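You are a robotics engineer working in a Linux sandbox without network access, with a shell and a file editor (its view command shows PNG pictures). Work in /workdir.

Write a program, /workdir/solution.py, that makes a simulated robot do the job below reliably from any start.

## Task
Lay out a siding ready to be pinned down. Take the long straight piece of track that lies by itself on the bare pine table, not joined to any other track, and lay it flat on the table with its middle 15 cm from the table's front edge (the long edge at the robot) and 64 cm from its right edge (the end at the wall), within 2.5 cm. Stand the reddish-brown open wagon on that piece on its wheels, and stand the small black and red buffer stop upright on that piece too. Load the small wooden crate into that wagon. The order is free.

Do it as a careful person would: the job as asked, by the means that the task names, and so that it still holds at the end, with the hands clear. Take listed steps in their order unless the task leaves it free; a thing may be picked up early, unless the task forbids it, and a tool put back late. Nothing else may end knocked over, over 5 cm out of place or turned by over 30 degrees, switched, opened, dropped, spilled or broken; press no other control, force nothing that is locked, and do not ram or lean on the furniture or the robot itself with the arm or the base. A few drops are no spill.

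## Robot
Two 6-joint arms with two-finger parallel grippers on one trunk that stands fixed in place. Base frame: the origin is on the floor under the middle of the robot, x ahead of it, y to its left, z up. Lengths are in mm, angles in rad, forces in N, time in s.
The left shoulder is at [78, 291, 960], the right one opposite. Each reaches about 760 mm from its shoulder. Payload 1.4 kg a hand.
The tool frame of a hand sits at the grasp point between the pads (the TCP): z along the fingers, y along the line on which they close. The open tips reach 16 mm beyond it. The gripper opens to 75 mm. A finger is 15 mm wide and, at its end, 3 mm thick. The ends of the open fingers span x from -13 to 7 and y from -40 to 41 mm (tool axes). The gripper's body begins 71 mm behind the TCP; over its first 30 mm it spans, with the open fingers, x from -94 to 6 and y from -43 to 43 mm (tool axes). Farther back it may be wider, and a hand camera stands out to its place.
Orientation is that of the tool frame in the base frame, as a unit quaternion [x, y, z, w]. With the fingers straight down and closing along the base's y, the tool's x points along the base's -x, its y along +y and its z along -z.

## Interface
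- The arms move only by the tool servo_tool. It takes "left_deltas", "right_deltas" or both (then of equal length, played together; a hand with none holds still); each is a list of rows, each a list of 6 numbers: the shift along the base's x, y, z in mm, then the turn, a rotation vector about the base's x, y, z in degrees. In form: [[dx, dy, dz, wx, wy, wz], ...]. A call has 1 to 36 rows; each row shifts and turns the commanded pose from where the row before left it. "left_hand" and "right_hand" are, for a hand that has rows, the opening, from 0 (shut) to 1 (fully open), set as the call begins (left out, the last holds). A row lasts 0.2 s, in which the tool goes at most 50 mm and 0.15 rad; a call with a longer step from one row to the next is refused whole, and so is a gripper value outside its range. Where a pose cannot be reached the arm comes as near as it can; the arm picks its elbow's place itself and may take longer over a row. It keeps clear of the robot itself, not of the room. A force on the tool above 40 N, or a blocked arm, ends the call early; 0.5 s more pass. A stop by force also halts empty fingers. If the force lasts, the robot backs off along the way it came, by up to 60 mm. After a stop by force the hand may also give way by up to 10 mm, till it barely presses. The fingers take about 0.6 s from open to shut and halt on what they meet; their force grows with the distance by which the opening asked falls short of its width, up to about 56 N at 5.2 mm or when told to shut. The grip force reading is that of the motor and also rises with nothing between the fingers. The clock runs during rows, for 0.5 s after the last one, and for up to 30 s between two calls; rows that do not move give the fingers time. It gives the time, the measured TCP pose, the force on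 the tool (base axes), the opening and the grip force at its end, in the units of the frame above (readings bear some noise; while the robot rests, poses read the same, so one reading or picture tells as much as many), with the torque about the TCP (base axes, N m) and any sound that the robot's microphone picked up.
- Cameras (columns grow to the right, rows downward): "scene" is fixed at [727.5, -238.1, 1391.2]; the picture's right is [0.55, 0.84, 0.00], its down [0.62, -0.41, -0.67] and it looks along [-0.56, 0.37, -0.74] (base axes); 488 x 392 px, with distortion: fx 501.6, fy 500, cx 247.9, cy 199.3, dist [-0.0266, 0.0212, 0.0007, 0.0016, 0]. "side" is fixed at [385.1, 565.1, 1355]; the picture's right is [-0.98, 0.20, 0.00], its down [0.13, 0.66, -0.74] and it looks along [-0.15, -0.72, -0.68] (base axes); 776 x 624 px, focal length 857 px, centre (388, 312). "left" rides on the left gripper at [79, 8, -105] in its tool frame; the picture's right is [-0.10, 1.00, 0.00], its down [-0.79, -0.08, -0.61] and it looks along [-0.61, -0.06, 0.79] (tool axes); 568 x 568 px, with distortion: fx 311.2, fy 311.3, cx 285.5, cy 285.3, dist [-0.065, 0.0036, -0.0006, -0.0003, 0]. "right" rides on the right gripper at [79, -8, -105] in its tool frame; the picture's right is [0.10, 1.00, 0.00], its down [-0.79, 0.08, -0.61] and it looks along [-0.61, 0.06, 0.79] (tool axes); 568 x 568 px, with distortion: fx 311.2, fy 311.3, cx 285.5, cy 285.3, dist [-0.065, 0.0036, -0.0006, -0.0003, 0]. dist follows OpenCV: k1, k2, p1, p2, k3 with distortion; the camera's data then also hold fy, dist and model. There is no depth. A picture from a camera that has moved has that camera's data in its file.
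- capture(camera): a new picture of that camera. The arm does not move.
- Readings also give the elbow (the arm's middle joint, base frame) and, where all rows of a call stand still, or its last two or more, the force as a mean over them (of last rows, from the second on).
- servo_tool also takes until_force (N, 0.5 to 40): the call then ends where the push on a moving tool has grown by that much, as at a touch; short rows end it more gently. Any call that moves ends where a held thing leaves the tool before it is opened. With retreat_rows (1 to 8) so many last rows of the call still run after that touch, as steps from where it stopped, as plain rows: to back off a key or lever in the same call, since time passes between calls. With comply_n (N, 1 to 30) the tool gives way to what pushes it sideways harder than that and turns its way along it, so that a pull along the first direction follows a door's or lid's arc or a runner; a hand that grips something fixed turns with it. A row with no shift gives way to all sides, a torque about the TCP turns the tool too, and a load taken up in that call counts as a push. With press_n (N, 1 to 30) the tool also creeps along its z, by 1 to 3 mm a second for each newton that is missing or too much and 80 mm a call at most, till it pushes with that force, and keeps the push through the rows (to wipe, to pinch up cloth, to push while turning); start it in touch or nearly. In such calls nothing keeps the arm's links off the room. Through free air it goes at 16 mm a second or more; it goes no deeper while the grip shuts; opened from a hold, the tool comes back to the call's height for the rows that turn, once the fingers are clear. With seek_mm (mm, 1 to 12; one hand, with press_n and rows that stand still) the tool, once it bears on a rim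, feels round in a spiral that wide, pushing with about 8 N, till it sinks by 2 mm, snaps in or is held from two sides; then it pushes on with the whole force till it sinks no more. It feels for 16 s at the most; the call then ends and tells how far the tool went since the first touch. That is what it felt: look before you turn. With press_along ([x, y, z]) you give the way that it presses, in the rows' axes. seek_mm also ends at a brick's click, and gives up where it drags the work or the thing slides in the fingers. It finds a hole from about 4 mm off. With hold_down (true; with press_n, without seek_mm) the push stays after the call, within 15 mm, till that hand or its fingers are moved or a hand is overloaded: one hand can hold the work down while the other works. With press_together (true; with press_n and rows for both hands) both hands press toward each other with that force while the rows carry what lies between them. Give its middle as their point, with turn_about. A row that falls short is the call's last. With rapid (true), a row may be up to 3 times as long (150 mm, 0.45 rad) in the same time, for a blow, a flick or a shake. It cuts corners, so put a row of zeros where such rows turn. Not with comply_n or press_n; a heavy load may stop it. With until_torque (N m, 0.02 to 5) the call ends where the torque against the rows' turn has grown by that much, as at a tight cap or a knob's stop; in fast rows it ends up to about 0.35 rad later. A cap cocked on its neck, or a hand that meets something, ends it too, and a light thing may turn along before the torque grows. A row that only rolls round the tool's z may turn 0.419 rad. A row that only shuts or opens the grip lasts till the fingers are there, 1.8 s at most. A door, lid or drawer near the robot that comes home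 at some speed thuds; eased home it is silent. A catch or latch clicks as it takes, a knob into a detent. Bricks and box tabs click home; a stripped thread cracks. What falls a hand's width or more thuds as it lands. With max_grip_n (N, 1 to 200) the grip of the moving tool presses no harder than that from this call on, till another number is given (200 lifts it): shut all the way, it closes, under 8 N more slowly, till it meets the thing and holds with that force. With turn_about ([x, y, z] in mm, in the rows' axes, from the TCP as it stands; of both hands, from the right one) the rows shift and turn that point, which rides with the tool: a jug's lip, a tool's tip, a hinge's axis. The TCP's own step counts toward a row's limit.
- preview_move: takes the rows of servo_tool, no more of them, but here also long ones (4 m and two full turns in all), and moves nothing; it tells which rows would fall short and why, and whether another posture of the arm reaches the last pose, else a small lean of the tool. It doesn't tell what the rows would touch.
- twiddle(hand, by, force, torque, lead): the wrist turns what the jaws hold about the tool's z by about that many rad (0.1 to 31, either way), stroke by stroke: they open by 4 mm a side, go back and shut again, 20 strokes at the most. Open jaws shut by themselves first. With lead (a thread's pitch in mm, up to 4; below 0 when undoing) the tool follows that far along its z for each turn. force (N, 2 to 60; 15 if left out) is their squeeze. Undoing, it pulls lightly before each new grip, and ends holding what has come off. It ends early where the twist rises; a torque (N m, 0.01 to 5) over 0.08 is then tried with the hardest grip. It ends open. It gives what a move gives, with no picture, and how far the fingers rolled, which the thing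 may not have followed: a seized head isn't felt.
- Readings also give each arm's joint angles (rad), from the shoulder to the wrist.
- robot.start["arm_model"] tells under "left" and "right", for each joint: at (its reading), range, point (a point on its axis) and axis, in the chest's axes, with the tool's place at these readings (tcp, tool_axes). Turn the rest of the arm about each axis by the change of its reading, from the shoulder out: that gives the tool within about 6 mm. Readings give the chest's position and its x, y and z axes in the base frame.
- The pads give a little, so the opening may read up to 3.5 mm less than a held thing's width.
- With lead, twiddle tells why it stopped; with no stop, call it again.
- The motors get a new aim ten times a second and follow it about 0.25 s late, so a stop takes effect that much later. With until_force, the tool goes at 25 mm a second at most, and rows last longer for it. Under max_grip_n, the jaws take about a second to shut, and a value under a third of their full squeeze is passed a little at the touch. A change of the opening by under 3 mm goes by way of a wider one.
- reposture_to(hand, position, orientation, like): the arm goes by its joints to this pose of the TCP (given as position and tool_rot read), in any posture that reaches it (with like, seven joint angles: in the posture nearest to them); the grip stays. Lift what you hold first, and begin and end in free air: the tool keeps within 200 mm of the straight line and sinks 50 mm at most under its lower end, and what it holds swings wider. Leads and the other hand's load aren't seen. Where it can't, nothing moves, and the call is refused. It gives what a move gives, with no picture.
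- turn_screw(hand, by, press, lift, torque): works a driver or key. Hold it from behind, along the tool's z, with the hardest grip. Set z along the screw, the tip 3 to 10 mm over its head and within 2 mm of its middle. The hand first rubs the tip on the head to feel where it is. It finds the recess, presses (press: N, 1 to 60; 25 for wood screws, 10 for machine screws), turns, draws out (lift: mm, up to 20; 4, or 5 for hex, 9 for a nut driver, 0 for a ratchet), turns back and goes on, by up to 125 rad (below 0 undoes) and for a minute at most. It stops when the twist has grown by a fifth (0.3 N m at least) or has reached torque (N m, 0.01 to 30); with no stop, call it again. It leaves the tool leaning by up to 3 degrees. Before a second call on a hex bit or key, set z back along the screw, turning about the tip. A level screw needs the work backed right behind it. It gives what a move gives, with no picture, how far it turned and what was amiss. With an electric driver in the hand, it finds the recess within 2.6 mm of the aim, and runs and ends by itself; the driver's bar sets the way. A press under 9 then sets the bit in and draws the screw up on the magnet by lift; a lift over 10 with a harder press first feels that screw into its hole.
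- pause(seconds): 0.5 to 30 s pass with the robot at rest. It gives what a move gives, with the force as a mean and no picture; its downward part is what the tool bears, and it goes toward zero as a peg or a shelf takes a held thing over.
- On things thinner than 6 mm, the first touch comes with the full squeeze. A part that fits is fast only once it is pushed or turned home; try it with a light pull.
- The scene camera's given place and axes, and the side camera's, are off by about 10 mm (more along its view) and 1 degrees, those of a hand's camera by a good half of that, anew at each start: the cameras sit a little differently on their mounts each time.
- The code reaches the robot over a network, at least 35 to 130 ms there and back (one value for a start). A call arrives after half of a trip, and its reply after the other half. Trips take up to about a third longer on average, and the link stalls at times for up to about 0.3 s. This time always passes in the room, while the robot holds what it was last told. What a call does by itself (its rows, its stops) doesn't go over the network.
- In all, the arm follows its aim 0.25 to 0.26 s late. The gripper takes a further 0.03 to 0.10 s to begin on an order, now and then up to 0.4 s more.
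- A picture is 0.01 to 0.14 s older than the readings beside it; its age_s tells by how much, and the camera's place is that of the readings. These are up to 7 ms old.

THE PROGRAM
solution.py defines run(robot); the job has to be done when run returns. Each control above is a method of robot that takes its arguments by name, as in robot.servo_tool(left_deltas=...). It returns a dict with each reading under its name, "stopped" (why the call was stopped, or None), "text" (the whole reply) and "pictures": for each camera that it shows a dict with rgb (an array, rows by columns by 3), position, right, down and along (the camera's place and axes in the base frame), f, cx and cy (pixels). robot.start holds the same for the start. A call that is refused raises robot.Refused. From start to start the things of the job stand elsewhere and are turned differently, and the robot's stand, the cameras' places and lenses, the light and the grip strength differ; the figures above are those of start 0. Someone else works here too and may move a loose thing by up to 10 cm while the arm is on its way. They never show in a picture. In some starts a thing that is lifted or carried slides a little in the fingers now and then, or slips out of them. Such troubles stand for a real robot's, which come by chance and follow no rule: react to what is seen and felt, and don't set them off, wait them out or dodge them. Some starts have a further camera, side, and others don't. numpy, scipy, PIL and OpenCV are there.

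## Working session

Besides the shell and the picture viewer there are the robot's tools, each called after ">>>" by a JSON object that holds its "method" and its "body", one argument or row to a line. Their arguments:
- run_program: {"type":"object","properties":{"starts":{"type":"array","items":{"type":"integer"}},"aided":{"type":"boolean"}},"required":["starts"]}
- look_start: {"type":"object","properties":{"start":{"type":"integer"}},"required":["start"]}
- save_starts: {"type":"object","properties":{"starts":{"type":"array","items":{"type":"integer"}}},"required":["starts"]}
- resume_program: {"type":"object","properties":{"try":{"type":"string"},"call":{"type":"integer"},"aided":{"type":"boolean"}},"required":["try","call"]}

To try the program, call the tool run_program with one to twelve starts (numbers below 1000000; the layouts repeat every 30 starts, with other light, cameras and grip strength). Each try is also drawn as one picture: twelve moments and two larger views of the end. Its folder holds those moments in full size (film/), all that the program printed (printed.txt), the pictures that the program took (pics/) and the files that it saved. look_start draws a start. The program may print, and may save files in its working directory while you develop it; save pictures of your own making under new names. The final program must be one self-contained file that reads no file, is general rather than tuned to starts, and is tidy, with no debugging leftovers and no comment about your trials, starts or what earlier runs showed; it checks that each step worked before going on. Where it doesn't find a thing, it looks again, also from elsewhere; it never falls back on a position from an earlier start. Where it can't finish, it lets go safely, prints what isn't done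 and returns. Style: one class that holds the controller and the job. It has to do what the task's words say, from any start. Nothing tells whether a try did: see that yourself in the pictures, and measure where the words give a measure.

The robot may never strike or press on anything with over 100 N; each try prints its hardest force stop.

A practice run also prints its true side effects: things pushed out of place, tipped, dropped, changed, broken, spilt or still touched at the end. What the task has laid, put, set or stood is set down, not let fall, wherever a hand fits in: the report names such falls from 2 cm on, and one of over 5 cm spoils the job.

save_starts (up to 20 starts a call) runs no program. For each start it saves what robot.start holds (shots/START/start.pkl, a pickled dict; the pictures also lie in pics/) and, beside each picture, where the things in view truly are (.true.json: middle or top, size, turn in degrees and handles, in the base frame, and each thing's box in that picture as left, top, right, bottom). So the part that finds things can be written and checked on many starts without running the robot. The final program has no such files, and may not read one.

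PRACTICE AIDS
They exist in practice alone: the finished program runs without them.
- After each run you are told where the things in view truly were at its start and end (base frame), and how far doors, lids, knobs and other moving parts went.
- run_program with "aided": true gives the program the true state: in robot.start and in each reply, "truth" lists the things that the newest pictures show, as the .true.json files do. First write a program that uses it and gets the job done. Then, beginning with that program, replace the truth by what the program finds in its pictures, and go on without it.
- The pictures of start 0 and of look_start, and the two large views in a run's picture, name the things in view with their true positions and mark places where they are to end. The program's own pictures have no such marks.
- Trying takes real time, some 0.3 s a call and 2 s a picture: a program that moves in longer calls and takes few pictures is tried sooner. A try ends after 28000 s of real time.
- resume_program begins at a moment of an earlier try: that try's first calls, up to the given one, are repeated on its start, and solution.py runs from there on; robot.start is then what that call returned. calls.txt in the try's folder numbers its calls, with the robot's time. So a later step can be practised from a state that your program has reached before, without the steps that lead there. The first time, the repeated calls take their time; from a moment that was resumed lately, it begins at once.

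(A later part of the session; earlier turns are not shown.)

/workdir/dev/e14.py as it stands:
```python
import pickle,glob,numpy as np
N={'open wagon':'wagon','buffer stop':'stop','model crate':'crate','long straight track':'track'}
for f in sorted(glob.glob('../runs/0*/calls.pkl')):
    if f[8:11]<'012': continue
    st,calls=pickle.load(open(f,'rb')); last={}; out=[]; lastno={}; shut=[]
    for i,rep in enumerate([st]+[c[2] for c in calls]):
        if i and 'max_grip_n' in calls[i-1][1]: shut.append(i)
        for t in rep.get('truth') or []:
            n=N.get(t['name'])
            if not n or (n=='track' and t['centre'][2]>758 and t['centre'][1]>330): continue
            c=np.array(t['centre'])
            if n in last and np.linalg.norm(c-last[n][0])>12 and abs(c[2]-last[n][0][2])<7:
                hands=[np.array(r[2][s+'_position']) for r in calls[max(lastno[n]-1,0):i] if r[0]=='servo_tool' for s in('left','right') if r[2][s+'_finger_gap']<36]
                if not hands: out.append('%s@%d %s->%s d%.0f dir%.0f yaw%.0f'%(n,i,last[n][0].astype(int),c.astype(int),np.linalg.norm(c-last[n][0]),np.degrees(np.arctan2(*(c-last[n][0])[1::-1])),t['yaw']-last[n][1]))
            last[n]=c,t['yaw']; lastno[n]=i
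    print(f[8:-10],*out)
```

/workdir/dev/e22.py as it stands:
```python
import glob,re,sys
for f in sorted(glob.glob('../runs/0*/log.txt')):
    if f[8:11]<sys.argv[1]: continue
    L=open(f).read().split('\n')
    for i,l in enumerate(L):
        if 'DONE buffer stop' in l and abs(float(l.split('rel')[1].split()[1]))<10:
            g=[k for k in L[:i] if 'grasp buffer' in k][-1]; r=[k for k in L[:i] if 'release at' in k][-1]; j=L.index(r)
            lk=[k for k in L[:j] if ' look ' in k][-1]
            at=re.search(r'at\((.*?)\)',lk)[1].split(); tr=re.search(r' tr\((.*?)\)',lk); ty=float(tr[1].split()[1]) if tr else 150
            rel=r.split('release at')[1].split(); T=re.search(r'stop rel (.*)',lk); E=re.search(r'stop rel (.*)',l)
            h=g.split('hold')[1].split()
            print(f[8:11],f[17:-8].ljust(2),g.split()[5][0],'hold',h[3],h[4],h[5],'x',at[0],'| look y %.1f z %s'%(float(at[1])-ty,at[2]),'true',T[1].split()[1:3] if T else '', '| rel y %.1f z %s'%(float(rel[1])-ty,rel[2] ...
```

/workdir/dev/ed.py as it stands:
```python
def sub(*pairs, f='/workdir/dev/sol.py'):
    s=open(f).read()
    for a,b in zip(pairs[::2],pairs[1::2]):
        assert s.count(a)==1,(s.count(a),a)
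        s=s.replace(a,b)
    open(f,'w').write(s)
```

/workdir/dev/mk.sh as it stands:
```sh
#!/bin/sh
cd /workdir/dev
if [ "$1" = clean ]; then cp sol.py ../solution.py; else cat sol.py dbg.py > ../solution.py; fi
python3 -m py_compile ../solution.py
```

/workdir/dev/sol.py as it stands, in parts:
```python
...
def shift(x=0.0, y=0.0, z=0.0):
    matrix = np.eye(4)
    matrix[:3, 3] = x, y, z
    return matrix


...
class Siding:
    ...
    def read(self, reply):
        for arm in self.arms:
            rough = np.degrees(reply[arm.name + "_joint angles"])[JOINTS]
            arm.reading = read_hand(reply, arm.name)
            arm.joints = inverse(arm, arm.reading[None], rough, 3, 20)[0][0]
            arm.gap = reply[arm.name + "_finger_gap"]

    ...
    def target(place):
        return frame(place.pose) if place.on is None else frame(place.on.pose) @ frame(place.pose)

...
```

>>> {"method": "run_program", "body": {
  "starts": [49,51,52,55,56,57,59,76,61,62],
  "aided": true
}}

```text
start 49: the program ran to its end; ended at 271 s after 159 calls; force stops 0; side effects: none; picture: runs/031_start49/film.png
truly, at the start (base frame, mm): long straight track middle [375.0, -78.0, 752.0], turned -45.0 degrees; open wagon middle [354.0, 53.0, 766.0], turned 126.0 degrees; buffer stop middle [264.0, 136.0, 759.0], turned 86.0 degrees; model crate middle [559.0, -35.0, 758.0], turned -38.0 degrees; brown wagon bed top [354.0, 53.0, 767.0], turned 126.0 degrees; curved track middle [486.0, 235.0, 762.0], turned -22.0 degrees; long straight track middle [221.0, 433.0, 762.0], turned -45.0 degrees
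truly, at the end (base frame, mm): long straight track middle [453.0, -43.0, 752.0], turned -45.0 degrees; open wagon middle [421.0, -10.0, 771.0], turned 135.0 degrees; buffer stop middle [363.0, 48.0, 762.0], turned 135.0 degrees; model crate middle [416.0, -6.0, 782.0], turned -130.0 degrees; brown wagon bed top [421.0, -10.0, 772.0], turned 135.0 degrees; long straight track middle [221.0, 433.0, 762.0], turned -45.0 degrees; model locomotive middle [146.0, 507.0, 791.0], turned -45.0 degrees; thin-nosed pliers middle [273.0, 623.0, 765.0], turned 17.0 degrees; pliers handle middle [272.0, 641.0, 765.0], turned to 11.0 degrees (shut 11.0, open 0.0); curved track middle [486.0, 235.0, 762.0], turned -22.0 degrees; curved track middle [22.0, 701.0, 762.0], turned -67.0 degrees; pin packet middle [490.0, 687.0, 765.0]
truly, parts that move: pliers handle turns from 11 (shut) to 0 (open) degrees: 11 at the start, 11 to 11 on the way, 11 at the end; speed knob turns from 0 (shut) to 270 (open) degrees: 0 at the start, 0 to 0 on the way, 0 at the end; direction switch turns from -22 (shut) to 22 (open) degrees: -22 at the start, -22 to -22 on the way, -22 at the end
The siding is laid out.
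calls 159 pics 51 clock 271.4 cpu 31

start 51: the program ran to its end; ended at 242 s after 158 calls; force stops 0; side effects: none; picture: runs/031_start51/film.png
truly, at the start (base frame, mm): long straight track middle [375.0, -7.0, 752.0], turned -45.0 degrees; open wagon middle [425.0, 59.0, 766.0], turned -14.0 degrees; buffer stop middle [356.0, 199.0, 759.0], turned 147.0 degrees; model crate middle [593.0, 39.0, 758.0], turned 117.0 degrees; brown wagon bed top [425.0, 59.0, 767.0], turned -14.0 degrees; curved track middle [486.0, 306.0, 762.0], turned -22.0 degrees; long straight track middle [220.0, 504.0, 762.0], turned -45.0 degrees; pin hammer middle [712.0, 437.0, 768.0], turned -21.0 degrees
truly, at the end (base frame, mm): long straight track middle [455.0, 25.0, 752.0], turned -45.0 degrees; open wagon middle [459.0, 21.0, 771.0], turned -45.0 degrees; buffer stop middle [365.0, 113.0, 762.0], turned 136.0 degrees; model crate middle [459.0, 20.0, 782.0], turned 135.0 degrees; brown wagon bed top [459.0, 21.0, 772.0], turned -45.0 degrees; long straight track middle [220.0, 504.0, 762.0], turned -45.0 degrees; thin-nosed pliers middle [273.0, 694.0, 765.0], turned 17.0 degrees; pliers handle middle [272.0, 712.0, 765.0], turned to 11.0 degrees (shut 11.0, open 0.0); curved track middle [486.0, 306.0, 762.0], turned -22.0 degrees
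truly, parts that move: pliers handle turns from 11 (shut) to 0 (open) degrees: 11 at the start, 11 to 11 on the way, 11 at the end; speed knob turns from 0 (shut) to 270 (open) degrees: 0 at the start, 0 to 0 on the way, 0 at the end; direction switch turns from -22 (shut) to 22 (open) degrees: -22 at the start, -22 to -22 on the way, -22 at the end; front wheels turns from 0 (shut) to 360 (open) degrees: 17.1 at the start, 17.1 to 20.8 on the way, 20.8 at the end; signal arm turns from 0 (shut) to 45 (open) degrees: -0 at the start, -0 to -0 on the way, -0 at the end
The siding is laid out.
calls 158 pics 51 clock 242.4 cpu 33

start 52: the program ran to its end; ended at 271 s after 176 calls; force stops 0; side effects: none; picture: runs/031_start52/film.png
truly, at the start (base frame, mm): long straight track middle [339.0, 28.0, 752.0], turned -45.0 degrees; open wagon middle [445.0, 100.0, 766.0], turned -75.0 degrees; buffer stop middle [342.0, 100.0, 759.0], turned 92.0 degrees; model crate middle [522.0, 66.0, 758.0], turned -20.0 degrees; brown wagon bed top [445.0, 100.0, 767.0], turned -75.0 degrees; curved track middle [451.0, 341.0, 762.0], turned -22.0 degrees; long straight track middle [185.0, 539.0, 762.0], turned -45.0 degrees
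truly, at the end (base frame, mm): long straight track middle [419.0, 60.0, 752.0], turned -44.0 degrees; open wagon middle [420.0, 59.0, 771.0], turned -44.0 degrees; buffer stop middle [327.0, 150.0, 762.0], turned 136.0 degrees; model crate middle [422.0, 56.0, 782.0], turned -44.0 degrees; brown wagon bed top [420.0, 59.0, 772.0], turned -44.0 degrees; long straight track middle [185.0, 539.0, 762.0], turned -45.0 degrees; curved track middle [451.0, 341.0, 762.0], turned -22.0 degrees; pin hammer middle [677.0, 472.0, 768.0], turned -21.0 degrees
truly, parts that move: speed knob turns from 0 (shut) to 270 (open) degrees: 0 at the start, 0 to 0 on the way, 0 at the end; direction switch turns from -22 (shut) to 22 (open) degrees: -22 at the start, -22 to -22 on the way, -22 at the end; rear wheels turns from 0 (shut) to 360 (open) degrees: 6.1 at the start, 6.1 to 6.1 on the way, 6.1 at the end; front wheels turns from 0 (shut) to 360 (open) degrees: 8.3 at the start, 8.3 to 8.3 on the way, 8.3 at the end
The siding is laid out.
calls 176 pics 59 clock 270.8 cpu 38

start 55: the program ran to its end; ended at 313 s after 190 calls; force stops 0; side effects: none; picture: runs/031_start55/film.png
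truly, at the start (base frame, mm): long straight track middle [339.0, -42.0, 752.0], turned -45.0 degrees; open wagon middle [464.0, -38.0, 766.0], turned -150.0 degrees; buffer stop middle [270.0, 168.0, 759.0], turned 110.0 degrees; model crate middle [396.0, -8.0, 758.0], turned -121.0 degrees; brown wagon bed top [464.0, -38.0, 767.0], turned -150.0 degrees; curved track middle [451.0, 270.0, 762.0], turned -22.0 degrees; long straight track middle [185.0, 468.0, 762.0], turned -45.0 degrees
truly, at the end (base frame, mm): long straight track middle [419.0, -7.0, 752.0], turned -45.0 degrees; open wagon middle [422.0, -13.0, 771.0], turned 135.0 degrees; buffer stop middle [329.0, 82.0, 763.0], turned 136.0 degrees; model crate middle [422.0, -13.0, 782.0], turned -136.0 degrees; brown wagon bed top [422.0, -13.0, 772.0], turned 135.0 degrees; long straight track middle [185.0, 468.0, 762.0], turned -45.0 degrees; model locomotive middle [111.0, 542.0, 791.0], turned -45.0 degrees; thin-nosed pliers middle [238.0, 659.0, 765.0], turned 17.0 degrees; pliers handle middle [237.0, 677.0, 765.0], turned to 11.0 degrees (shut 11.0, open 0.0); curved track middle [451.0, 270.0, 762.0], turned -22.0 degrees; pin packet middle [454.0, 722.0, 765.0]; pin hammer middle [677.0, 402.0, 768.0], turned -21.0 degrees; curved track middle [-14.0, 736.0, 762.0], turned -67.0 degrees
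truly, parts that move: pliers handle turns from 11 (shut) to 0 (open) degrees: 11 at the start, 11 to 11 on the way, 11 at the end; speed knob turns from 0 (shut) to 270 (open) degrees: 0 at the start, 0 to 0 on the way, 0 at the end; direction switch turns from -22 (shut) to 22 (open) degrees: -22 at the start, -22 to -22 on the way, -22 at the end; front wheels turns from 0 (shut) to 360 (open) degrees: 0 at the start, 0 to 31 on the way, 31 at the end; rear wheels turns from 0 (shut) to 360 (open) degrees: 0 at the start, -29 to 0 on the way, -29 at the end
The siding is laid out.
calls 190 pics 59 clock 312.9 cpu 40

start 56: the program ran to its end; ended at 342 s after 201 calls; force stops 0; side effects: none; picture: runs/031_start56/film.png
truly, at the start (base frame, mm): long straight track middle [339.0, -42.0, 752.0], turned -45.0 degrees; open wagon middle [470.0, -18.0, 766.0], turned -147.0 degrees; buffer stop middle [441.0, 29.0, 759.0], turned -41.0 degrees; model crate middle [397.0, -13.0, 758.0], turned -139.0 degrees; brown wagon bed top [470.0, -18.0, 767.0], turned -147.0 degrees; curved track middle [451.0, 270.0, 762.0], turned -22.0 degrees; track tester middle [718.0, -39.0, 758.0], turned -31.0 degrees; pin hammer middle [677.0, 402.0, 768.0], turned -21.0 degrees; speed knob middle [747.0, -218.0, 804.0], turned to 0.0 degrees (shut 0.0, open 270.0); long straight track middle [185.0, 468.0, 762.0], turned -45.0 degrees; train controller middle [764.0, -226.0, 773.0], turned -45.0 degrees
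truly, at the end (base frame, mm): long straight track middle [417.0, -5.0, 752.0], turned -45.0 degrees; open wagon middle [476.0, -64.0, 771.0], turned 135.0 degrees; buffer stop middle [330.0, 88.0, 763.0], turned 134.0 degrees; model crate middle [478.0, -66.0, 782.0], turned 136.0 degrees; brown wagon bed top [476.0, -64.0, 772.0], turned 135.0 degrees; model locomotive middle [111.0, 542.0, 791.0], turned -45.0 degrees; curved track middle [451.0, 270.0, 762.0], turned -22.0 degrees; pin hammer middle [677.0, 402.0, 768.0], turned -21.0 degrees; pin packet middle [454.0, 722.0, 765.0]; curved track middle [-14.0, 736.0, 762.0], turned -67.0 degrees
truly, parts that move: speed knob turns from 0 (shut) to 270 (open) degrees: 0 at the start, 0 to 0 on the way, 0 at the end; direction switch turns from -22 (shut) to 22 (open) degrees: -22 at the start, -22 to -22 on the way, -22 at the end; rear wheels turns from 0 (shut) to 360 (open) degrees: 0 at the start, -42.4 to 0 on the way, -42.4 at the end; front wheels turns from 0 (shut) to 360 (open) degrees: 0 at the start, -62.7 to 0 on the way, -62.7 at the end; pliers handle turns from 11 (shut) to 0 (open) degrees: 11 at the start, 11 to 11 on the way, 11 at the end
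The siding is laid out.
calls 201 pics 62 clock 341.5 cpu 39

start 57: the program ran to its end; ended at 357 s after 236 calls; force stops 0; side effects: none; picture: runs/031_start57/film.png
truly, at the start (base frame, mm): long straight track middle [304.0, -7.0, 752.0], turned -45.0 degrees; open wagon middle [416.0, 66.0, 766.0], turned -179.0 degrees; buffer stop middle [327.0, 54.0, 759.0], turned -135.0 degrees; model crate middle [389.0, -25.0, 758.0], turned 65.0 degrees; brown wagon bed top [416.0, 66.0, 767.0], turned -179.0 degrees; curved track middle [415.0, 305.0, 762.0], turned -22.0 degrees; pin hammer middle [642.0, 437.0, 768.0], turned -21.0 degrees; track tester middle [682.0, -4.0, 758.0], turned -31.0 degrees; power track middle [742.0, 294.0, 764.0], turned 22.0 degrees; speed knob middle [712.0, -183.0, 804.0], turned to 0.0 degrees (shut 0.0, open 270.0); long straight track middle [150.0, 503.0, 762.0], turned -45.0 degrees
truly, at the end (base frame, mm): long straight track middle [384.0, 27.0, 752.0], turned -45.0 degrees; open wagon middle [386.0, 24.0, 771.0], turned 135.0 degrees; buffer stop middle [465.0, -54.0, 762.0], turned -45.0 degrees; model crate middle [384.0, 24.0, 782.0], turned 46.0 degrees; brown wagon bed top [386.0, 24.0, 772.0], turned 135.0 degrees; long straight track middle [150.0, 503.0, 762.0], turned -45.0 degrees; model locomotive middle [76.0, 578.0, 791.0], turned -45.0 degrees; curved track middle [415.0, 305.0, 762.0], turned -22.0 degrees; thin-nosed pliers middle [203.0, 694.0, 765.0], turned 17.0 degrees; pliers handle middle [201.0, 712.0, 765.0], turned to 11.0 degrees (shut 11.0, open 0.0); pin hammer middle [642.0, 437.0, 768.0], turned -21.0 degrees
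truly, parts that move: speed knob turns from 0 (shut) to 270 (open) degrees: 0 at the start, 0 to 0 on the way, 0 at the end; pliers handle turns from 11 (shut) to 0 (open) degrees: 11 at the start, 11 to 11 on the way, 11 at the end; direction switch turns from -22 (shut) to 22 (open) degrees: -22 at the start, -22 to -22 on the way, -22 at the end; rear wheels turns from 0 (shut) to 360 (open) degrees: -178 at the start, -180.7 to -178 on the way, -180.7 at the end; front wheels turns from 0 (shut) to 360 (open) degrees: 23.1 at the start, 23.1 to 23.1 on the way, 23.1 at the end
Trouble: the load has slipped out of the fingers
The siding is laid out.
calls 236 pics 73 clock 356.6 cpu 52

start 59: the program ran to its end; ended at 430 s after 257 calls; force stops 0; side effects: none; picture: runs/031_start59/film.png
truly, at the start (base frame, mm): long straight track middle [375.0, -7.0, 752.0], turned -45.0 degrees; open wagon middle [387.0, 57.0, 766.0], turned -69.0 degrees; buffer stop middle [335.0, 239.0, 759.0], turned -129.0 degrees; model crate middle [479.0, -26.0, 758.0], turned -153.0 degrees; brown wagon bed top [387.0, 57.0, 767.0], turned -69.0 degrees; curved track middle [486.0, 306.0, 762.0], turned -22.0 degrees; long straight track middle [220.0, 504.0, 762.0], turned -45.0 degrees; model locomotive middle [146.0, 578.0, 791.0], turned -45.0 degrees
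truly, at the end (base frame, mm): long straight track middle [459.0, 25.0, 752.0], turned -45.0 degrees; open wagon middle [426.0, 57.0, 771.0], turned -45.0 degrees; buffer stop middle [368.0, 114.0, 762.0], turned 134.0 degrees; model crate middle [425.0, 56.0, 782.0], turned -139.0 degrees; brown wagon bed top [426.0, 57.0, 772.0], turned -45.0 degrees; long straight track middle [220.0, 504.0, 762.0], turned -45.0 degrees; model locomotive middle [146.0, 578.0, 791.0], turned -45.0 degrees; curved track middle [486.0, 306.0, 762.0], turned -22.0 degrees; pin hammer middle [712.0, 437.0, 768.0], turned -21.0 degrees
truly, parts that move: speed knob turns from 0 (shut) to 270 (open) degrees: 0 at the start, 0 to 0 on the way, 0 at the end; direction switch turns from -22 (shut) to 22 (open) degrees: -22 at the start, -22 to -22 on the way, -22 at the end; front wheels turns from 0 (shut) to 360 (open) degrees: -10 at the start, -10 to -5.9 on the way, -5.9 at the end; pliers handle turns from 11 (shut) to 0 (open) degrees: 11 at the start, 11 to 11 on the way, 11 at the end; rear wheels turns from 0 (shut) to 360 (open) degrees: -23.6 at the start, -23.6 to -23.6 on the way, -23.6 at the end
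Trouble: the load has slipped out of the fingers
The siding is laid out.
calls 257 pics 77 clock 430.2 cpu 42

start 76: the program ran to its end; ended at 348 s after 201 calls; force stops 0; side effects: none; picture: runs/031_start76/film.png
truly, at the start (base frame, mm): long straight track middle [339.0, -42.0, 752.0], turned -45.0 degrees; open wagon middle [447.0, -13.0, 766.0], turned 111.0 degrees; buffer stop middle [267.0, 187.0, 759.0], turned -41.0 degrees; model crate middle [534.0, 35.0, 758.0], turned 68.0 degrees; brown wagon bed top [447.0, -13.0, 767.0], turned 111.0 degrees; curved track middle [450.0, 270.0, 762.0], turned -22.0 degrees; pin hammer middle [677.0, 402.0, 768.0], turned -21.0 degrees; long straight track middle [185.0, 468.0, 762.0], turned -45.0 degrees; track tester middle [718.0, -39.0, 758.0], turned -31.0 degrees
truly, at the end (base frame, mm): long straight track middle [417.0, -7.0, 752.0], turned -45.0 degrees; open wagon middle [420.0, -11.0, 771.0], turned 135.0 degrees; buffer stop middle [330.0, 79.0, 762.0], turned -44.0 degrees; model crate middle [415.0, -7.0, 782.0], turned -47.0 degrees; brown wagon bed top [420.0, -11.0, 772.0], turned 135.0 degrees; long straight track middle [185.0, 468.0, 762.0], turned -45.0 degrees; model locomotive middle [111.0, 542.0, 791.0], turned -45.0 degrees; thin-nosed pliers middle [238.0, 659.0, 765.0], turned 17.0 degrees; pliers handle middle [237.0, 677.0, 765.0], turned to 11.0 degrees (shut 11.0, open 0.0); curved track middle [450.0, 270.0, 762.0], turned -22.0 degrees; pin hammer middle [677.0, 402.0, 768.0], turned -21.0 degrees; curved track middle [-14.0, 736.0, 762.0], turned -67.0 degrees
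truly, parts that move: pliers handle turns from 11 (shut) to 0 (open) degrees: 11 at the start, 11 to 11 on the way, 11 at the end; speed knob turns from 0 (shut) to 270 (open) degrees: 0 at the start, 0 to 0 on the way, 0 at the end; direction switch turns from -22 (shut) to 22 (open) degrees: -22 at the start, -22 to -22 on the way, -22 at the end; rear wheels turns from 0 (shut) to 360 (open) degrees: 2.4 at the start, 2.4 to 2.4 on the way, 2.4 at the end; front wheels turns from 0 (shut) to 360 (open) degrees: 1.1 at the start, 1.1 to 1.1 on the way, 1.1 at the end
The siding is laid out.
calls 201 pics 60 clock 347.9 cpu 35

start 61: the program ran to its end; ended at 314 s after 192 calls; force stops 0; side effects: none; picture: runs/031_start61/film.png
truly, at the start (base frame, mm): long straight track middle [410.0, -42.0, 752.0], turned -45.0 degrees; table front strip top [124.0, 336.0, 750.0], turned -45.0 degrees; open wagon middle [503.0, -18.0, 766.0], turned 80.0 degrees; buffer stop middle [391.0, 115.0, 759.0], turned 153.0 degrees; model crate middle [593.0, -50.0, 758.0], turned -41.0 degrees; brown wagon bed top [503.0, -18.0, 767.0], turned 80.0 degrees; curved track middle [521.0, 270.0, 762.0], turned -22.0 degrees; long straight track middle [256.0, 468.0, 762.0], turned -45.0 degrees
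truly, at the end (base frame, mm): long straight track middle [490.0, -11.0, 752.0], turned -45.0 degrees; table front strip top [124.0, 336.0, 750.0], turned -45.0 degrees; open wagon middle [494.0, -15.0, 771.0], turned 134.0 degrees; buffer stop middle [399.0, 78.0, 763.0], turned 137.0 degrees; model crate middle [494.0, -14.0, 782.0], turned -135.0 degrees; brown wagon bed top [494.0, -15.0, 772.0], turned 134.0 degrees; long straight track middle [256.0, 468.0, 762.0], turned -45.0 degrees; model locomotive middle [182.0, 542.0, 791.0], turned -45.0 degrees; thin-nosed pliers middle [309.0, 659.0, 765.0], turned 17.0 degrees; pliers handle middle [307.0, 677.0, 765.0], turned to 11.0 degrees (shut 11.0, open 0.0); curved track middle [521.0, 270.0, 762.0], turned -22.0 degrees; curved track middle [57.0, 736.0, 762.0], turned -67.0 degrees
truly, parts that move: pliers handle turns from 11 (shut) to 0 (open) degrees: 11 at the start, 11 to 11 on the way, 11 at the end; speed knob turns from 0 (shut) to 270 (open) degrees: 0 at the start, 0 to 0 on the way, 0 at the end; direction switch turns from -22 (shut) to 22 (open) degrees: -22 at the start, -22 to -22 on the way, -22 at the end; front wheels turns from 0 (shut) to 360 (open) degrees: 0 at the start, 0 to 23.1 on the way, 23.1 at the end; rear wheels turns from 0 (shut) to 360 (open) degrees: -16.6 at the start, -27.2 to -0 on the way, -27.2 at the end
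The siding is laid out.
calls 192 pics 57 clock 313.7 cpu 39

start 62: the program ran to its end; ended at 306 s after 177 calls; force stops 0; side effects: none; picture: runs/031_start62/film.png
truly, at the start (base frame, mm): long straight track middle [410.0, -42.0, 752.0], turned -45.0 degrees; table front strip top [124.0, 336.0, 750.0], turned -45.0 degrees; open wagon middle [598.0, -7.0, 766.0], turned 10.0 degrees; buffer stop middle [501.0, 100.0, 759.0], turned 85.0 degrees; model crate middle [548.0, -84.0, 758.0], turned -85.0 degrees; brown wagon bed top [598.0, -7.0, 767.0], turned 10.0 degrees; curved track middle [521.0, 270.0, 762.0], turned -22.0 degrees; long straight track middle [256.0, 468.0, 762.0], turned -45.0 degrees
truly, at the end (base frame, mm): long straight track middle [493.0, -9.0, 752.0], turned -45.0 degrees; table front strip top [124.0, 336.0, 750.0], turned -45.0 degrees; open wagon middle [515.0, -31.0, 771.0], turned -45.0 degrees; buffer stop middle [404.0, 80.0, 762.0], turned 135.0 degrees; model crate middle [514.0, -32.0, 782.0], turned -45.0 degrees; brown wagon bed top [515.0, -31.0, 772.0], turned -45.0 degrees; long straight track middle [256.0, 468.0, 762.0], turned -45.0 degrees; curved track middle [521.0, 270.0, 762.0], turned -22.0 degrees
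truly, parts that move: speed knob turns from 0 (shut) to 270 (open) degrees: 0 at the start, 0 to 0 on the way, 0 at the end; direction switch turns from -22 (shut) to 22 (open) degrees: -22 at the start, -22 to -22 on the way, -22 at the end; rear wheels turns from 0 (shut) to 360 (open) degrees: 0 at the start, 0 to 4.1 on the way, 4.1 at the end; pliers handle turns from 11 (shut) to 0 (open) degrees: 11 at the start, 11 to 11 on the way, 11 at the end; front wheels turns from 0 (shut) to 360 (open) degrees: -0 at the start, -0.5 to -0 on the way, -0.4 at the end
The siding is laid out.
calls 177 pics 51 clock 306.4 cpu 34
```

```bash
cd /workdir/dev; cp sol.py sol_v24.py; python3 e22.py 031 | cut -c1-170; for r in 57 59; do grep -E "TRANSFER|DONE|TROUB" ../runs/031_start$r/log.txt | cut -c1-170; echo; done; cat ../runs/031*/log.txt | grep "settle x" | awk '{n[$4]++; s=$NF; if(s>7)k++; t++} END{for(i in n)print i,n[i]; print k,t}';  grep -H "settle x4" ../runs/031*/log.txt | awk '$NF>9' | cut -c13-140 | head -20; python3 e14.py | tail -10
```

```text
031 49 l hold 0.0 8.0 180.0 x 223.2 | look y 3.3 z 10.9 true ['0.0', '19.0'] | rel y 2.7 z 3.4 | end 0.7 12.0 yaw 0 tilt 0
031 51 l hold 0.0 0.0 180.0 x 172.0 | look y -1.1 z 9.7 true ['-1.4', '17.0'] | rel y 0.0 z 4.1 | end -1.4 12.0 yaw 1 tilt 0
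031 52 l hold 0.0 0.0 180.0 x 123.7 | look y -0.9 z 12.9 true ['-2.1', '21.0'] | rel y -0.8 z 3.4 | end 0.8 12.0 yaw 0 tilt 0
031 55 l hold 0.0 0.0 180.0 x 173.6 | look y -0.8 z 10.2 true ['-1.4', '18.0'] | rel y 0.0 z 3.6 | end -0.7 13.0 yaw 1 tilt 4
031 56 r hold 0.0 0.0 180.0 x 173.8 | look y 0.2 z 12.0 true ['0.0', '19.0'] | rel y 3.1 z 4.4 | end 4.2 13.0 yaw -1 tilt 5
031 57 l hold 0.0 -16.0 0.0 x 369.5 | look y -0.6 z 11.8 true ['-1.4', '20.0'] | rel y -1.1 z 4.1 | end 0.0 12.0 yaw 0 tilt 0
031 59 l hold 0.0 8.0 180.0 x 183.8 | look y 2.4 z 11.8 true ['-1.4', '19.0'] | rel y 2.8 z 3.9 | end -1.4 12.0 yaw -1 tilt 0
031 61 l hold 0.0 0.0 180.0 x 224.4 | look y -0.4 z 10.8 true ['-1.4', '19.0'] | rel y 1.1 z 4.8 | end -1.4 13.0 yaw 2 tilt 4
031 62 l hold 0.0 8.0 180.0 x 230.1 | look y 0.2 z 12.8 true ['0.0', '21.0'] | rel y 0.4 z 4.2 | end 0.0 12.0 yaw 0 tilt 0
031 76 l hold 0.0 10.0 0.0 x 175.2 | look y -2.2 z 10.7 true ['-0.7', '19.0'] | rel y -2.3 z 3.8 | end -0.7 12.0 yaw 1 tilt 0
 23    50s TRANSFER wagon aside
 38    85s TROUBLE the load has slipped out of the fingers
 43    93s TRANSFER wagon aside
 63   122s DONE wagon placed False rel 39.5 151.9 0.0 0.0 0.0 -0.5 goal 259.2 150.0 T wagon rel 39.6 149.9 16.0 yaw 0 tilt 0
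 63   122s TRANSFER buffer stop aside
 90   162s DONE buffer stop placed False rel -54.0 151.3 0.0 0.0 0.0 1.3 goal 259.2 150.0 T stop rel -52.3 149.9 9.0 yaw 1 tilt 0
 90   162s TRANSFER crate aside
116   197s DONE crate placed False rel 124.1 152.3 0.0 0.0 0.0 1.9 goal 259.2 150.0 T crate rel 123.0 151.3 8.0 yaw -90 tilt 0
118   201s TRANSFER track 
143   233s DONE track placed True rel 0.0 -0.0 0.0 0.0 0.0 0.0 goal 259.2 150.0 T trk(252 291) track rel -0.0 0.0 2.0 yaw 0 tilt 0
143   233s TRANSFER wagon 
171   264s DONE wagon placed True rel 0.5 -0.2 5.2 0.0 0.0 -0.1 goal 259.2 150.0 T wagon rel 3.5 -0.7 21.0 yaw 0 tilt 0
171   264s TRANSFER buffer stop 
208   311s DONE buffer stop placed True rel 112.7 -0.6 5.2 0.0 0.0 -2.8 goal 259.2 150.0 T stop rel 114.6 0.0 12.0 yaw 0 tilt 0
208   311s TRANSFER crate 
231   344s DONE crate placed True rel 1.6 0.2 22.2 0.0 0.0 0.4 goal 259.2 150.0 T crate rel 2.1 -2.1 32.0 yaw -89 tilt 0

 23    50s TRANSFER wagon aside
 45    91s DONE wagon placed False rel -53.6 151.5 0.0 0.0 0.0 -179.7 goal 311.8 150.0 T wagon rel -50.9 149.9 16.0 yaw 0 tilt 0
 45    91s TRANSFER crate aside
 72   125s DONE crate placed False rel 65.6 151.8 0.0 0.0 0.0 89.2 goal 311.8 150.0 T crate rel 62.9 150.6 8.0 yaw -90 tilt 0
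 80   150s TRANSFER track 
110   189s DONE track placed False rel 0.0 0.0 0.0 0.0 0.0 -0.0 goal 311.8 150.0 T trk(362 339) track rel 0.0 0.0 2.0 yaw 0 tilt 0
118   212s TRANSFER track 
131   237s TROUBLE the load has slipped out of the fingers
145   277s TRANSFER track 
181   322s DONE track placed True rel 0.0 -0.0 0.0 0.0 0.0 0.0 goal 311.8 150.0 T trk(307 342) track rel -0.0 0.0 2.0 yaw 0 tilt 0
181   322s TRANSFER wagon 
209   353s DONE wagon placed True rel -48.0 -0.1 5.2 0.0 0.0 179.7 goal 311.8 150.0 T wagon rel -46.0 -0.7 21.0 yaw 0 tilt 0
209   353s TRANSFER buffer stop 
230   389s DONE buffer stop placed True rel -128.0 -0.1 5.2 0.0 0.0 179.1 goal 311.8 150.0 T stop rel -127.3 -1.4 12.0 yaw -1 tilt 0
230   389s TRANSFER crate 
254   422s DONE crate placed True rel -45.5 0.2 22.2 0.0 0.0 179.3 goal 311.8 150.0 T crate rel -46.0 -2.1 32.0 yaw 86 tilt 0

x1 124
x2 87
x3 27
x4 42
8 280
start76/log.txt:181   312s     settle x4 -1.3 1.5 -1.6 0.2 0.0 0.4 strain -0.8 7.0 -6.0 9.5
031_start49
031_start51
031_start52 stop@46 [342 100 759]->[410  84 759] d70 dir-13 yaw11
031_start55
031_start56
031_start57
031_start59 track@81 [375  -7 752]->[416 -71 752] d76 dir-57 yaw0
031_start61
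031_start62
031_start76
```

```bash
cd /workdir/dev; grep -n "DONE buffer" ../runs/031_start56/log.txt | cut -c1-50; awk '$1>=150 && $1<=201' ../runs/031_start56/log.txt | cut -c1-250 | grep -v settle | head -24
```

```text
98:169   288s DONE buffer stop placed True rel -13
150   255s   look r tip 273.8 191.3 9.8  tr(304.1 151.5 -0.0) wa(379.0 151.6 -0.6) bu(287.9 191.9 3.3) f31b117t96w87b97 T trk(298 291) 
152   258s   held gap 29.2 -13.6 -0.0 -8.1 0.0 0.0 -180.0
155   260s   look r tip 274.6 191.0 25.3  tr(304.1 151.0 -0.1) wa(379.6 150.9 -0.8) HELD(0.6 0.3 -1.9 0.1 1.2 -0.8) at(287.6 191.5 15.3 0.3 -1.3 3.0) f43b120t99w74 T stop rel -7.1 41.0 26.0 yaw 2 tilt 0
158   271s   look r tip 191.4 148.8 30.0  tr(304.1 150.2 -0.2) cr(242.1 219.3 1.4) HELD(-0.9 0.1 0.3 0.2 0.4 -0.4) at(177.2 148.7 21.6 -0.2 -1.7 179.9) f76p34b87b12t107c18 T stop rel -121.6 -1.4 29.0 yaw -1 tilt 2
163   276s   look r tip 188.1 150.5 19.6  tr(304.1 150.1 -0.3) cr(243.5 220.1 12.8) HELD(-0.7 -0.0 0.6 0.1 0.0 -0.1) at(173.8 150.3 12.0 -0.2 -0.4 -179.5) f60p38b82b12t98c14 T stop rel -127.3 0.0 19.0 yaw -1 tilt 1
165   283s   release at 171.9 153.2 4.4 0.6 0.4 180.0 F [-3.3, -3.4, 3.0]
169   288s   look r tip 186.8 153.7 54.9  tr(304.1 150.6 -0.2) bu(172.5 153.8 181.2) f84p34b100b12t108b76 T trk(298 291) 
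169   288s DONE buffer stop placed True rel -131.6 2.7 5.2 0.0 0.0 -178.6 goal 303.3 150.0 T stop rel -127.3 4.2 13.0 yaw -1 tilt 5
169   288s TRANSFER crate 
171   295s   look r tip 244.0 217.8 52.6  tr(304.1 150.6 -0.2) bu(172.0 153.6 179.3) cr(241.0 219.4 7.6) p13b164b26t198b54c30 T trk(298 291) 
171   295s grasp crate right cost 10.6 hold 0.0 0.0 12.0 16.0 0.0 90.0 gap 38.0 to wagon 0.0 0.0 17.0 0.0 0.0 270.0
175   302s   look r tip 241.5 218.8 22.1  tr(304.1 150.6 -0.3) cr(241.1 217.9 5.4) b149b17t278c32 T trk(298 291) 
177   304s   look r tip 240.9 218.0 11.8  tr(304.1 150.6 -0.3) bu(171.8 153.6 179.7) cr(241.0 217.5 1.6) b140b13t294b57c34 T trk(298 291) 
179   308s   held gap 17.2 -1.8 -0.0 -9.7 0.0 15.9 -90.0
182   311s   look r tip 240.2 217.4 58.8  tr(304.1 150.6 -0.2) bu(171.8 153.6 178.6) HELD(0.0 0.0 0.0 0.0 0.0 0.0) at(240.2 218.3 49.0 -0.0 -0.1 5.7) p12b165b43t208b72 T crate rel -58.7 70.0 56.0 yaw -83 tilt 1
184   317s   look r tip 371.2 152.9 62.0  tr(304.1 150.8 -0.2) wa(384.0 150.6 0.5) HELD(0.0 0.0 0.0 0.0 0.0 0.0) at(372.0 152.6 52.2 -1.4 0.2 -90.1) f108p26b75b43t87w52 T crate rel 74.2 2.1 59.0 yaw 1 tilt 1
189   322s   look r tip 383.9 152.7 52.1  tr(304.1 150.6 -0.2) wa(383.6 150.4 0.6) HELD(0.0 0.0 0.0 0.0 0.0 0.0) at(384.8 152.8 42.2 0.7 -0.2 -89.6) f95p29b69b41t77w69 T crate rel 87.0 2.1 49.0 yaw 1 tilt 1
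192   324s   look r tip 383.0 149.8 49.1  tr(304.1 150.6 -0.3) wa(383.4 150.0 0.2) HELD(0.0 0.0 0.0 0.0 0.0 0.0) at(383.9 149.8 39.3 -0.1 -0.0 -89.3) f95p28b64b40t81w63 T crate rel 87.0 -0.7 46.0 yaw 1 tilt 1
194   327s   release at 384.3 149.8 29.4 -0.1 -0.1 -90.1 F [-0.4, 1.0, 1.6]
198   331s   look r tip 381.9 149.2 59.1  tr(304.1 150.6 -0.1) wa(383.5 150.1 0.3) cr(384.3 150.9 0.2) f78p30b70b40t76w99 T trk(298 291) 
198   331s DONE crate placed True rel 80.3 0.4 22.2 0.0 0.0 0.3 goal 303.3 150.0 T crate rel 86.3 0.0 32.0 yaw 1 tilt 0
198   331s look_over ['track', 'wagon', 'buffer stop', 'crate']
200   334s   look r tip 183.3 129.8 158.9  tr(304.0 150.8 -0.2) wa(386.9 150.3 0.3) bu(175.4 153.9 181.0) cr(384.5 150.1 0.3) f91p34b103b23t107w38b63 T trk(298 291) 
```

View /workdir/runs/031_start56/film.png

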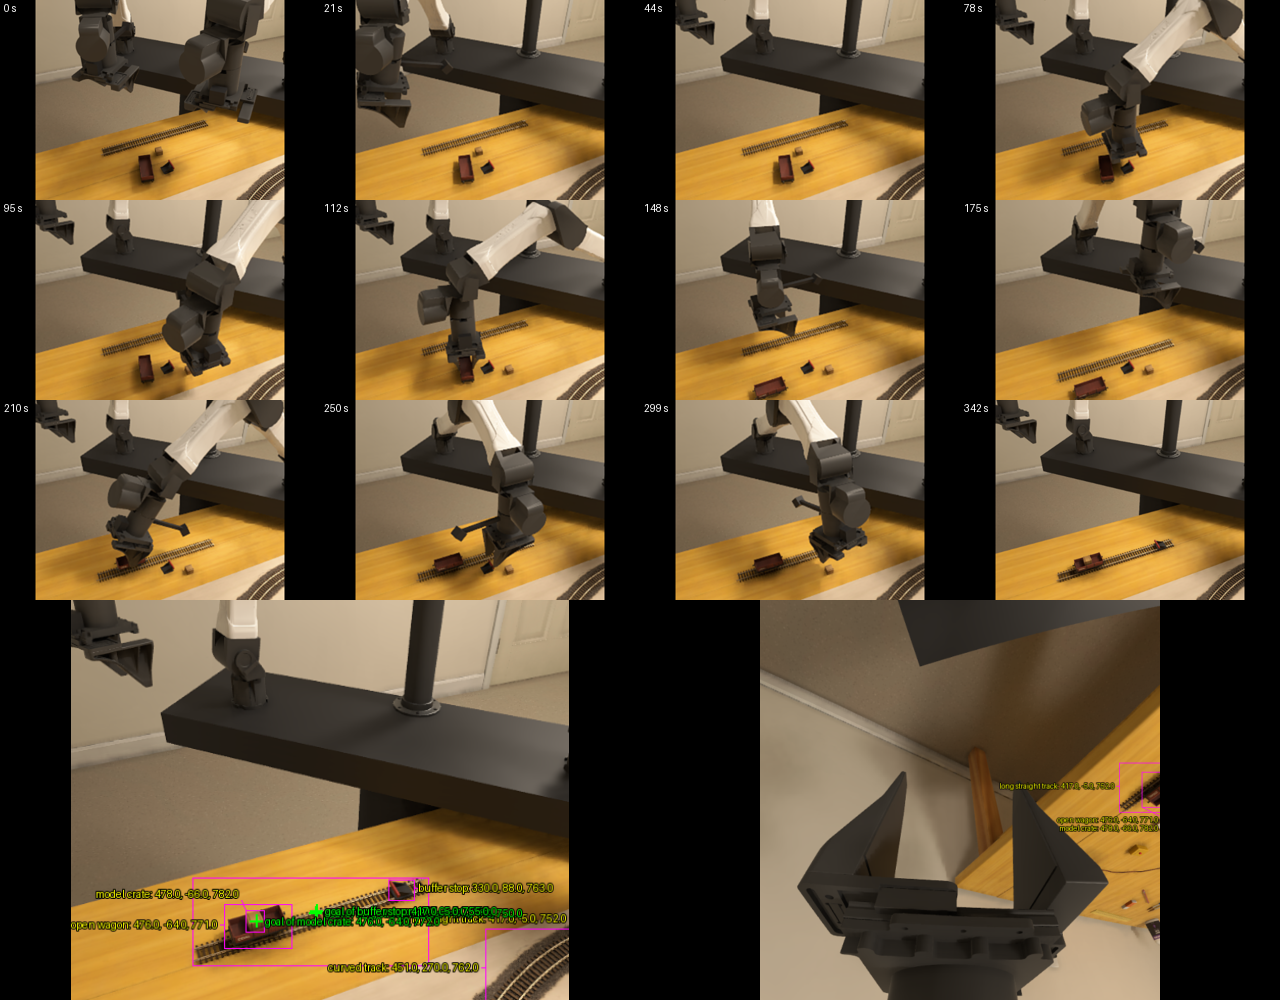

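```bash
cd /workdir/dev; cat > p.py <<'EOF'
from ed import sub
sub('''self.target(place) @ shift(y=y), -6)
                             for y in (3, -3, 1.5, 0)), pace=1.2)''','''self.target(place) @ shift(y=y), -5)
                             for y in (1.2, -1.2, 2.2, -2.2, 0.4)), pace=1.2)''',
'''        except (Trouble, self.robot.Refused) as trouble:''','''        except (Trouble, self.robot.Refused, ValueError, cv2.error) as trouble:''')
EOF
python3 p.py; python3 - <<'EOF'
import re,ast,collections
s=open('sol.py').read(); t=ast.parse(s)
names=set()
for n in ast.walk(t):
    if isinstance(n,(ast.FunctionDef,ast.ClassDef)): names.add(n.name)
    if isinstance(n,ast.Name): names.add(n.id)
    if isinstance(n,ast.Attribute) and isinstance(n.ctx,ast.Store): names.add(n.attr)
    if isinstance(n,ast.keyword) and n.arg: names.add(n.arg)
    if isinstance(n,ast.arg): names.add(n.arg)
print([n for n in sorted(names) if len(re.findall(r'\b'+n+r'\b',s))<2])
print([l.strip() for l in s.split('\n') if '#' in l and '---' not in l])
EOF
grep -n "support" sol.py; sed -n 925,965p sol.py
```

```text
['Exception', 'ValueError', 'borderMode', 'borderType', 'borderValue', 'default', 'enumerate', 'keepdims', 'returnPoints', 'until_force']
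['if arm.load is self.track:  # lengthwise, the readings tell a short move better than a low view', 'if thing is self.stop and place.on:  # rub it across the rails till it sinks onto them']
562:        support = self.fit([(each, tips) for each in views],
566:        return min(sum(count for body, count in support if body is tip) for tip in tips) > 40
766:        view.support = self.fit([(view, marks + sharp)], blocks, (5, 3, 3))
768:            faint = dict(view.support).get(thing, 0) < (12 if thing is self.track else 5)
819:        support = self.fit([(view, marks + [thing for thing in things if thing.known])
826:        return {mark.name: sum(count for body, count in support if body is mark) for mark in marks}
855:        support = self.fit_table(views, (12, 8, 4, 3, 3), self.things)
856:        return min(support.get(mark.name, 0) for mark in (self.front, self.board, self.right_edge)) > 25
        far = np.linalg.norm(difference(wanted, start)[3:]) > 30
        truly = inverse(arm, self.table_frame() @ goal[None], joints * [1, 1, 1, 1, 1, not far], 30)[0]
        end = inverse(arm, displaced(forward(arm, truly)[0], -arm.offset - arm.slack), truly, 10)[0][0]
        reached = forward(arm, end)[0][:3, 3]
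        if np.linalg.norm(reached - wanted[:3, 3]) > 15:
            raise Trouble(f"a place is out of the {arm.name} arm's reach")
        way = reached - start[:3, 3]
        count = int(np.ceil(max(np.linalg.norm(way) / pace, np.abs(end - joints).max() / 4, 1)))
        share = np.linspace(0, 1, count + 1)[1:, None]
        share -= 0.1 * np.sin(2 * np.pi * share)
        between = joints + share * (end - joints)
        hands = forward(arm, between)[0]
        hands[:, :3, 3] = start[:3, 3] + share * way
        return inverse(arm, hands, between, 6)[0]

    def move(self, arm, *goals, pace=28.0):
        """Go through hand frames in straight lines, leading each joint by its friction.

        What short moves fall short by adds up in the command as strain, which is kept small.
        """
        path, start = [arm.joints], arm.reading
        for goal in goals:
            path.extend(self.route(arm, path[-1], goal, pace))
        commands = [arm.joints + arm.side * JOINT_PLAY]
        for before, after in zip(path, path[1:]):
            arm.side = np.clip(arm.side + (after - before) / 0.08, -1, 1)
            commands.append(after + arm.side * JOINT_PLAY)
        tools = forward(arm, np.array(commands))[0] @ np.linalg.inv(HAND_IN_TOOL)
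        rows = []
        for row in difference(tools[1:], tools[:-1]):
            parts = 1 + int(max(np.linalg.norm(row[:3]) / 45, np.linalg.norm(row[3:]) / 7.5))
            rows += [row / parts] * parts
        relief = arm.strain * (1 - MOST_STRAIN / max(np.linalg.norm(arm.strain), MOST_STRAIN))
        arm.strain -= relief
        self.servo(arm, np.r_[np.array(rows) - relief / len(rows), np.zeros((1, 6))])
        error = difference(forward(arm, path[-1])[0], arm.reading)
        arm.strain = (arm.strain + error) * (np.linalg.norm(difference(arm.reading, start)) < 12)
        if np.linalg.norm(error * [1, 1, 0.6, 2, 2, 2]) > 20:
            arm.failed.append(goals[-1])
            raise Trouble(f"the {arm.name} arm did not get where it was sent")
```

```bash
cd /workdir/dev && ./mk.sh clean; cd /workdir; cmp solution.py dev/sol.py && echo same; wc -l solution.py; python -c "import ast;ast.parse(open('/workdir/solution.py').read());print('ok')"
```

```text
same
1413 solution.py
ok
```

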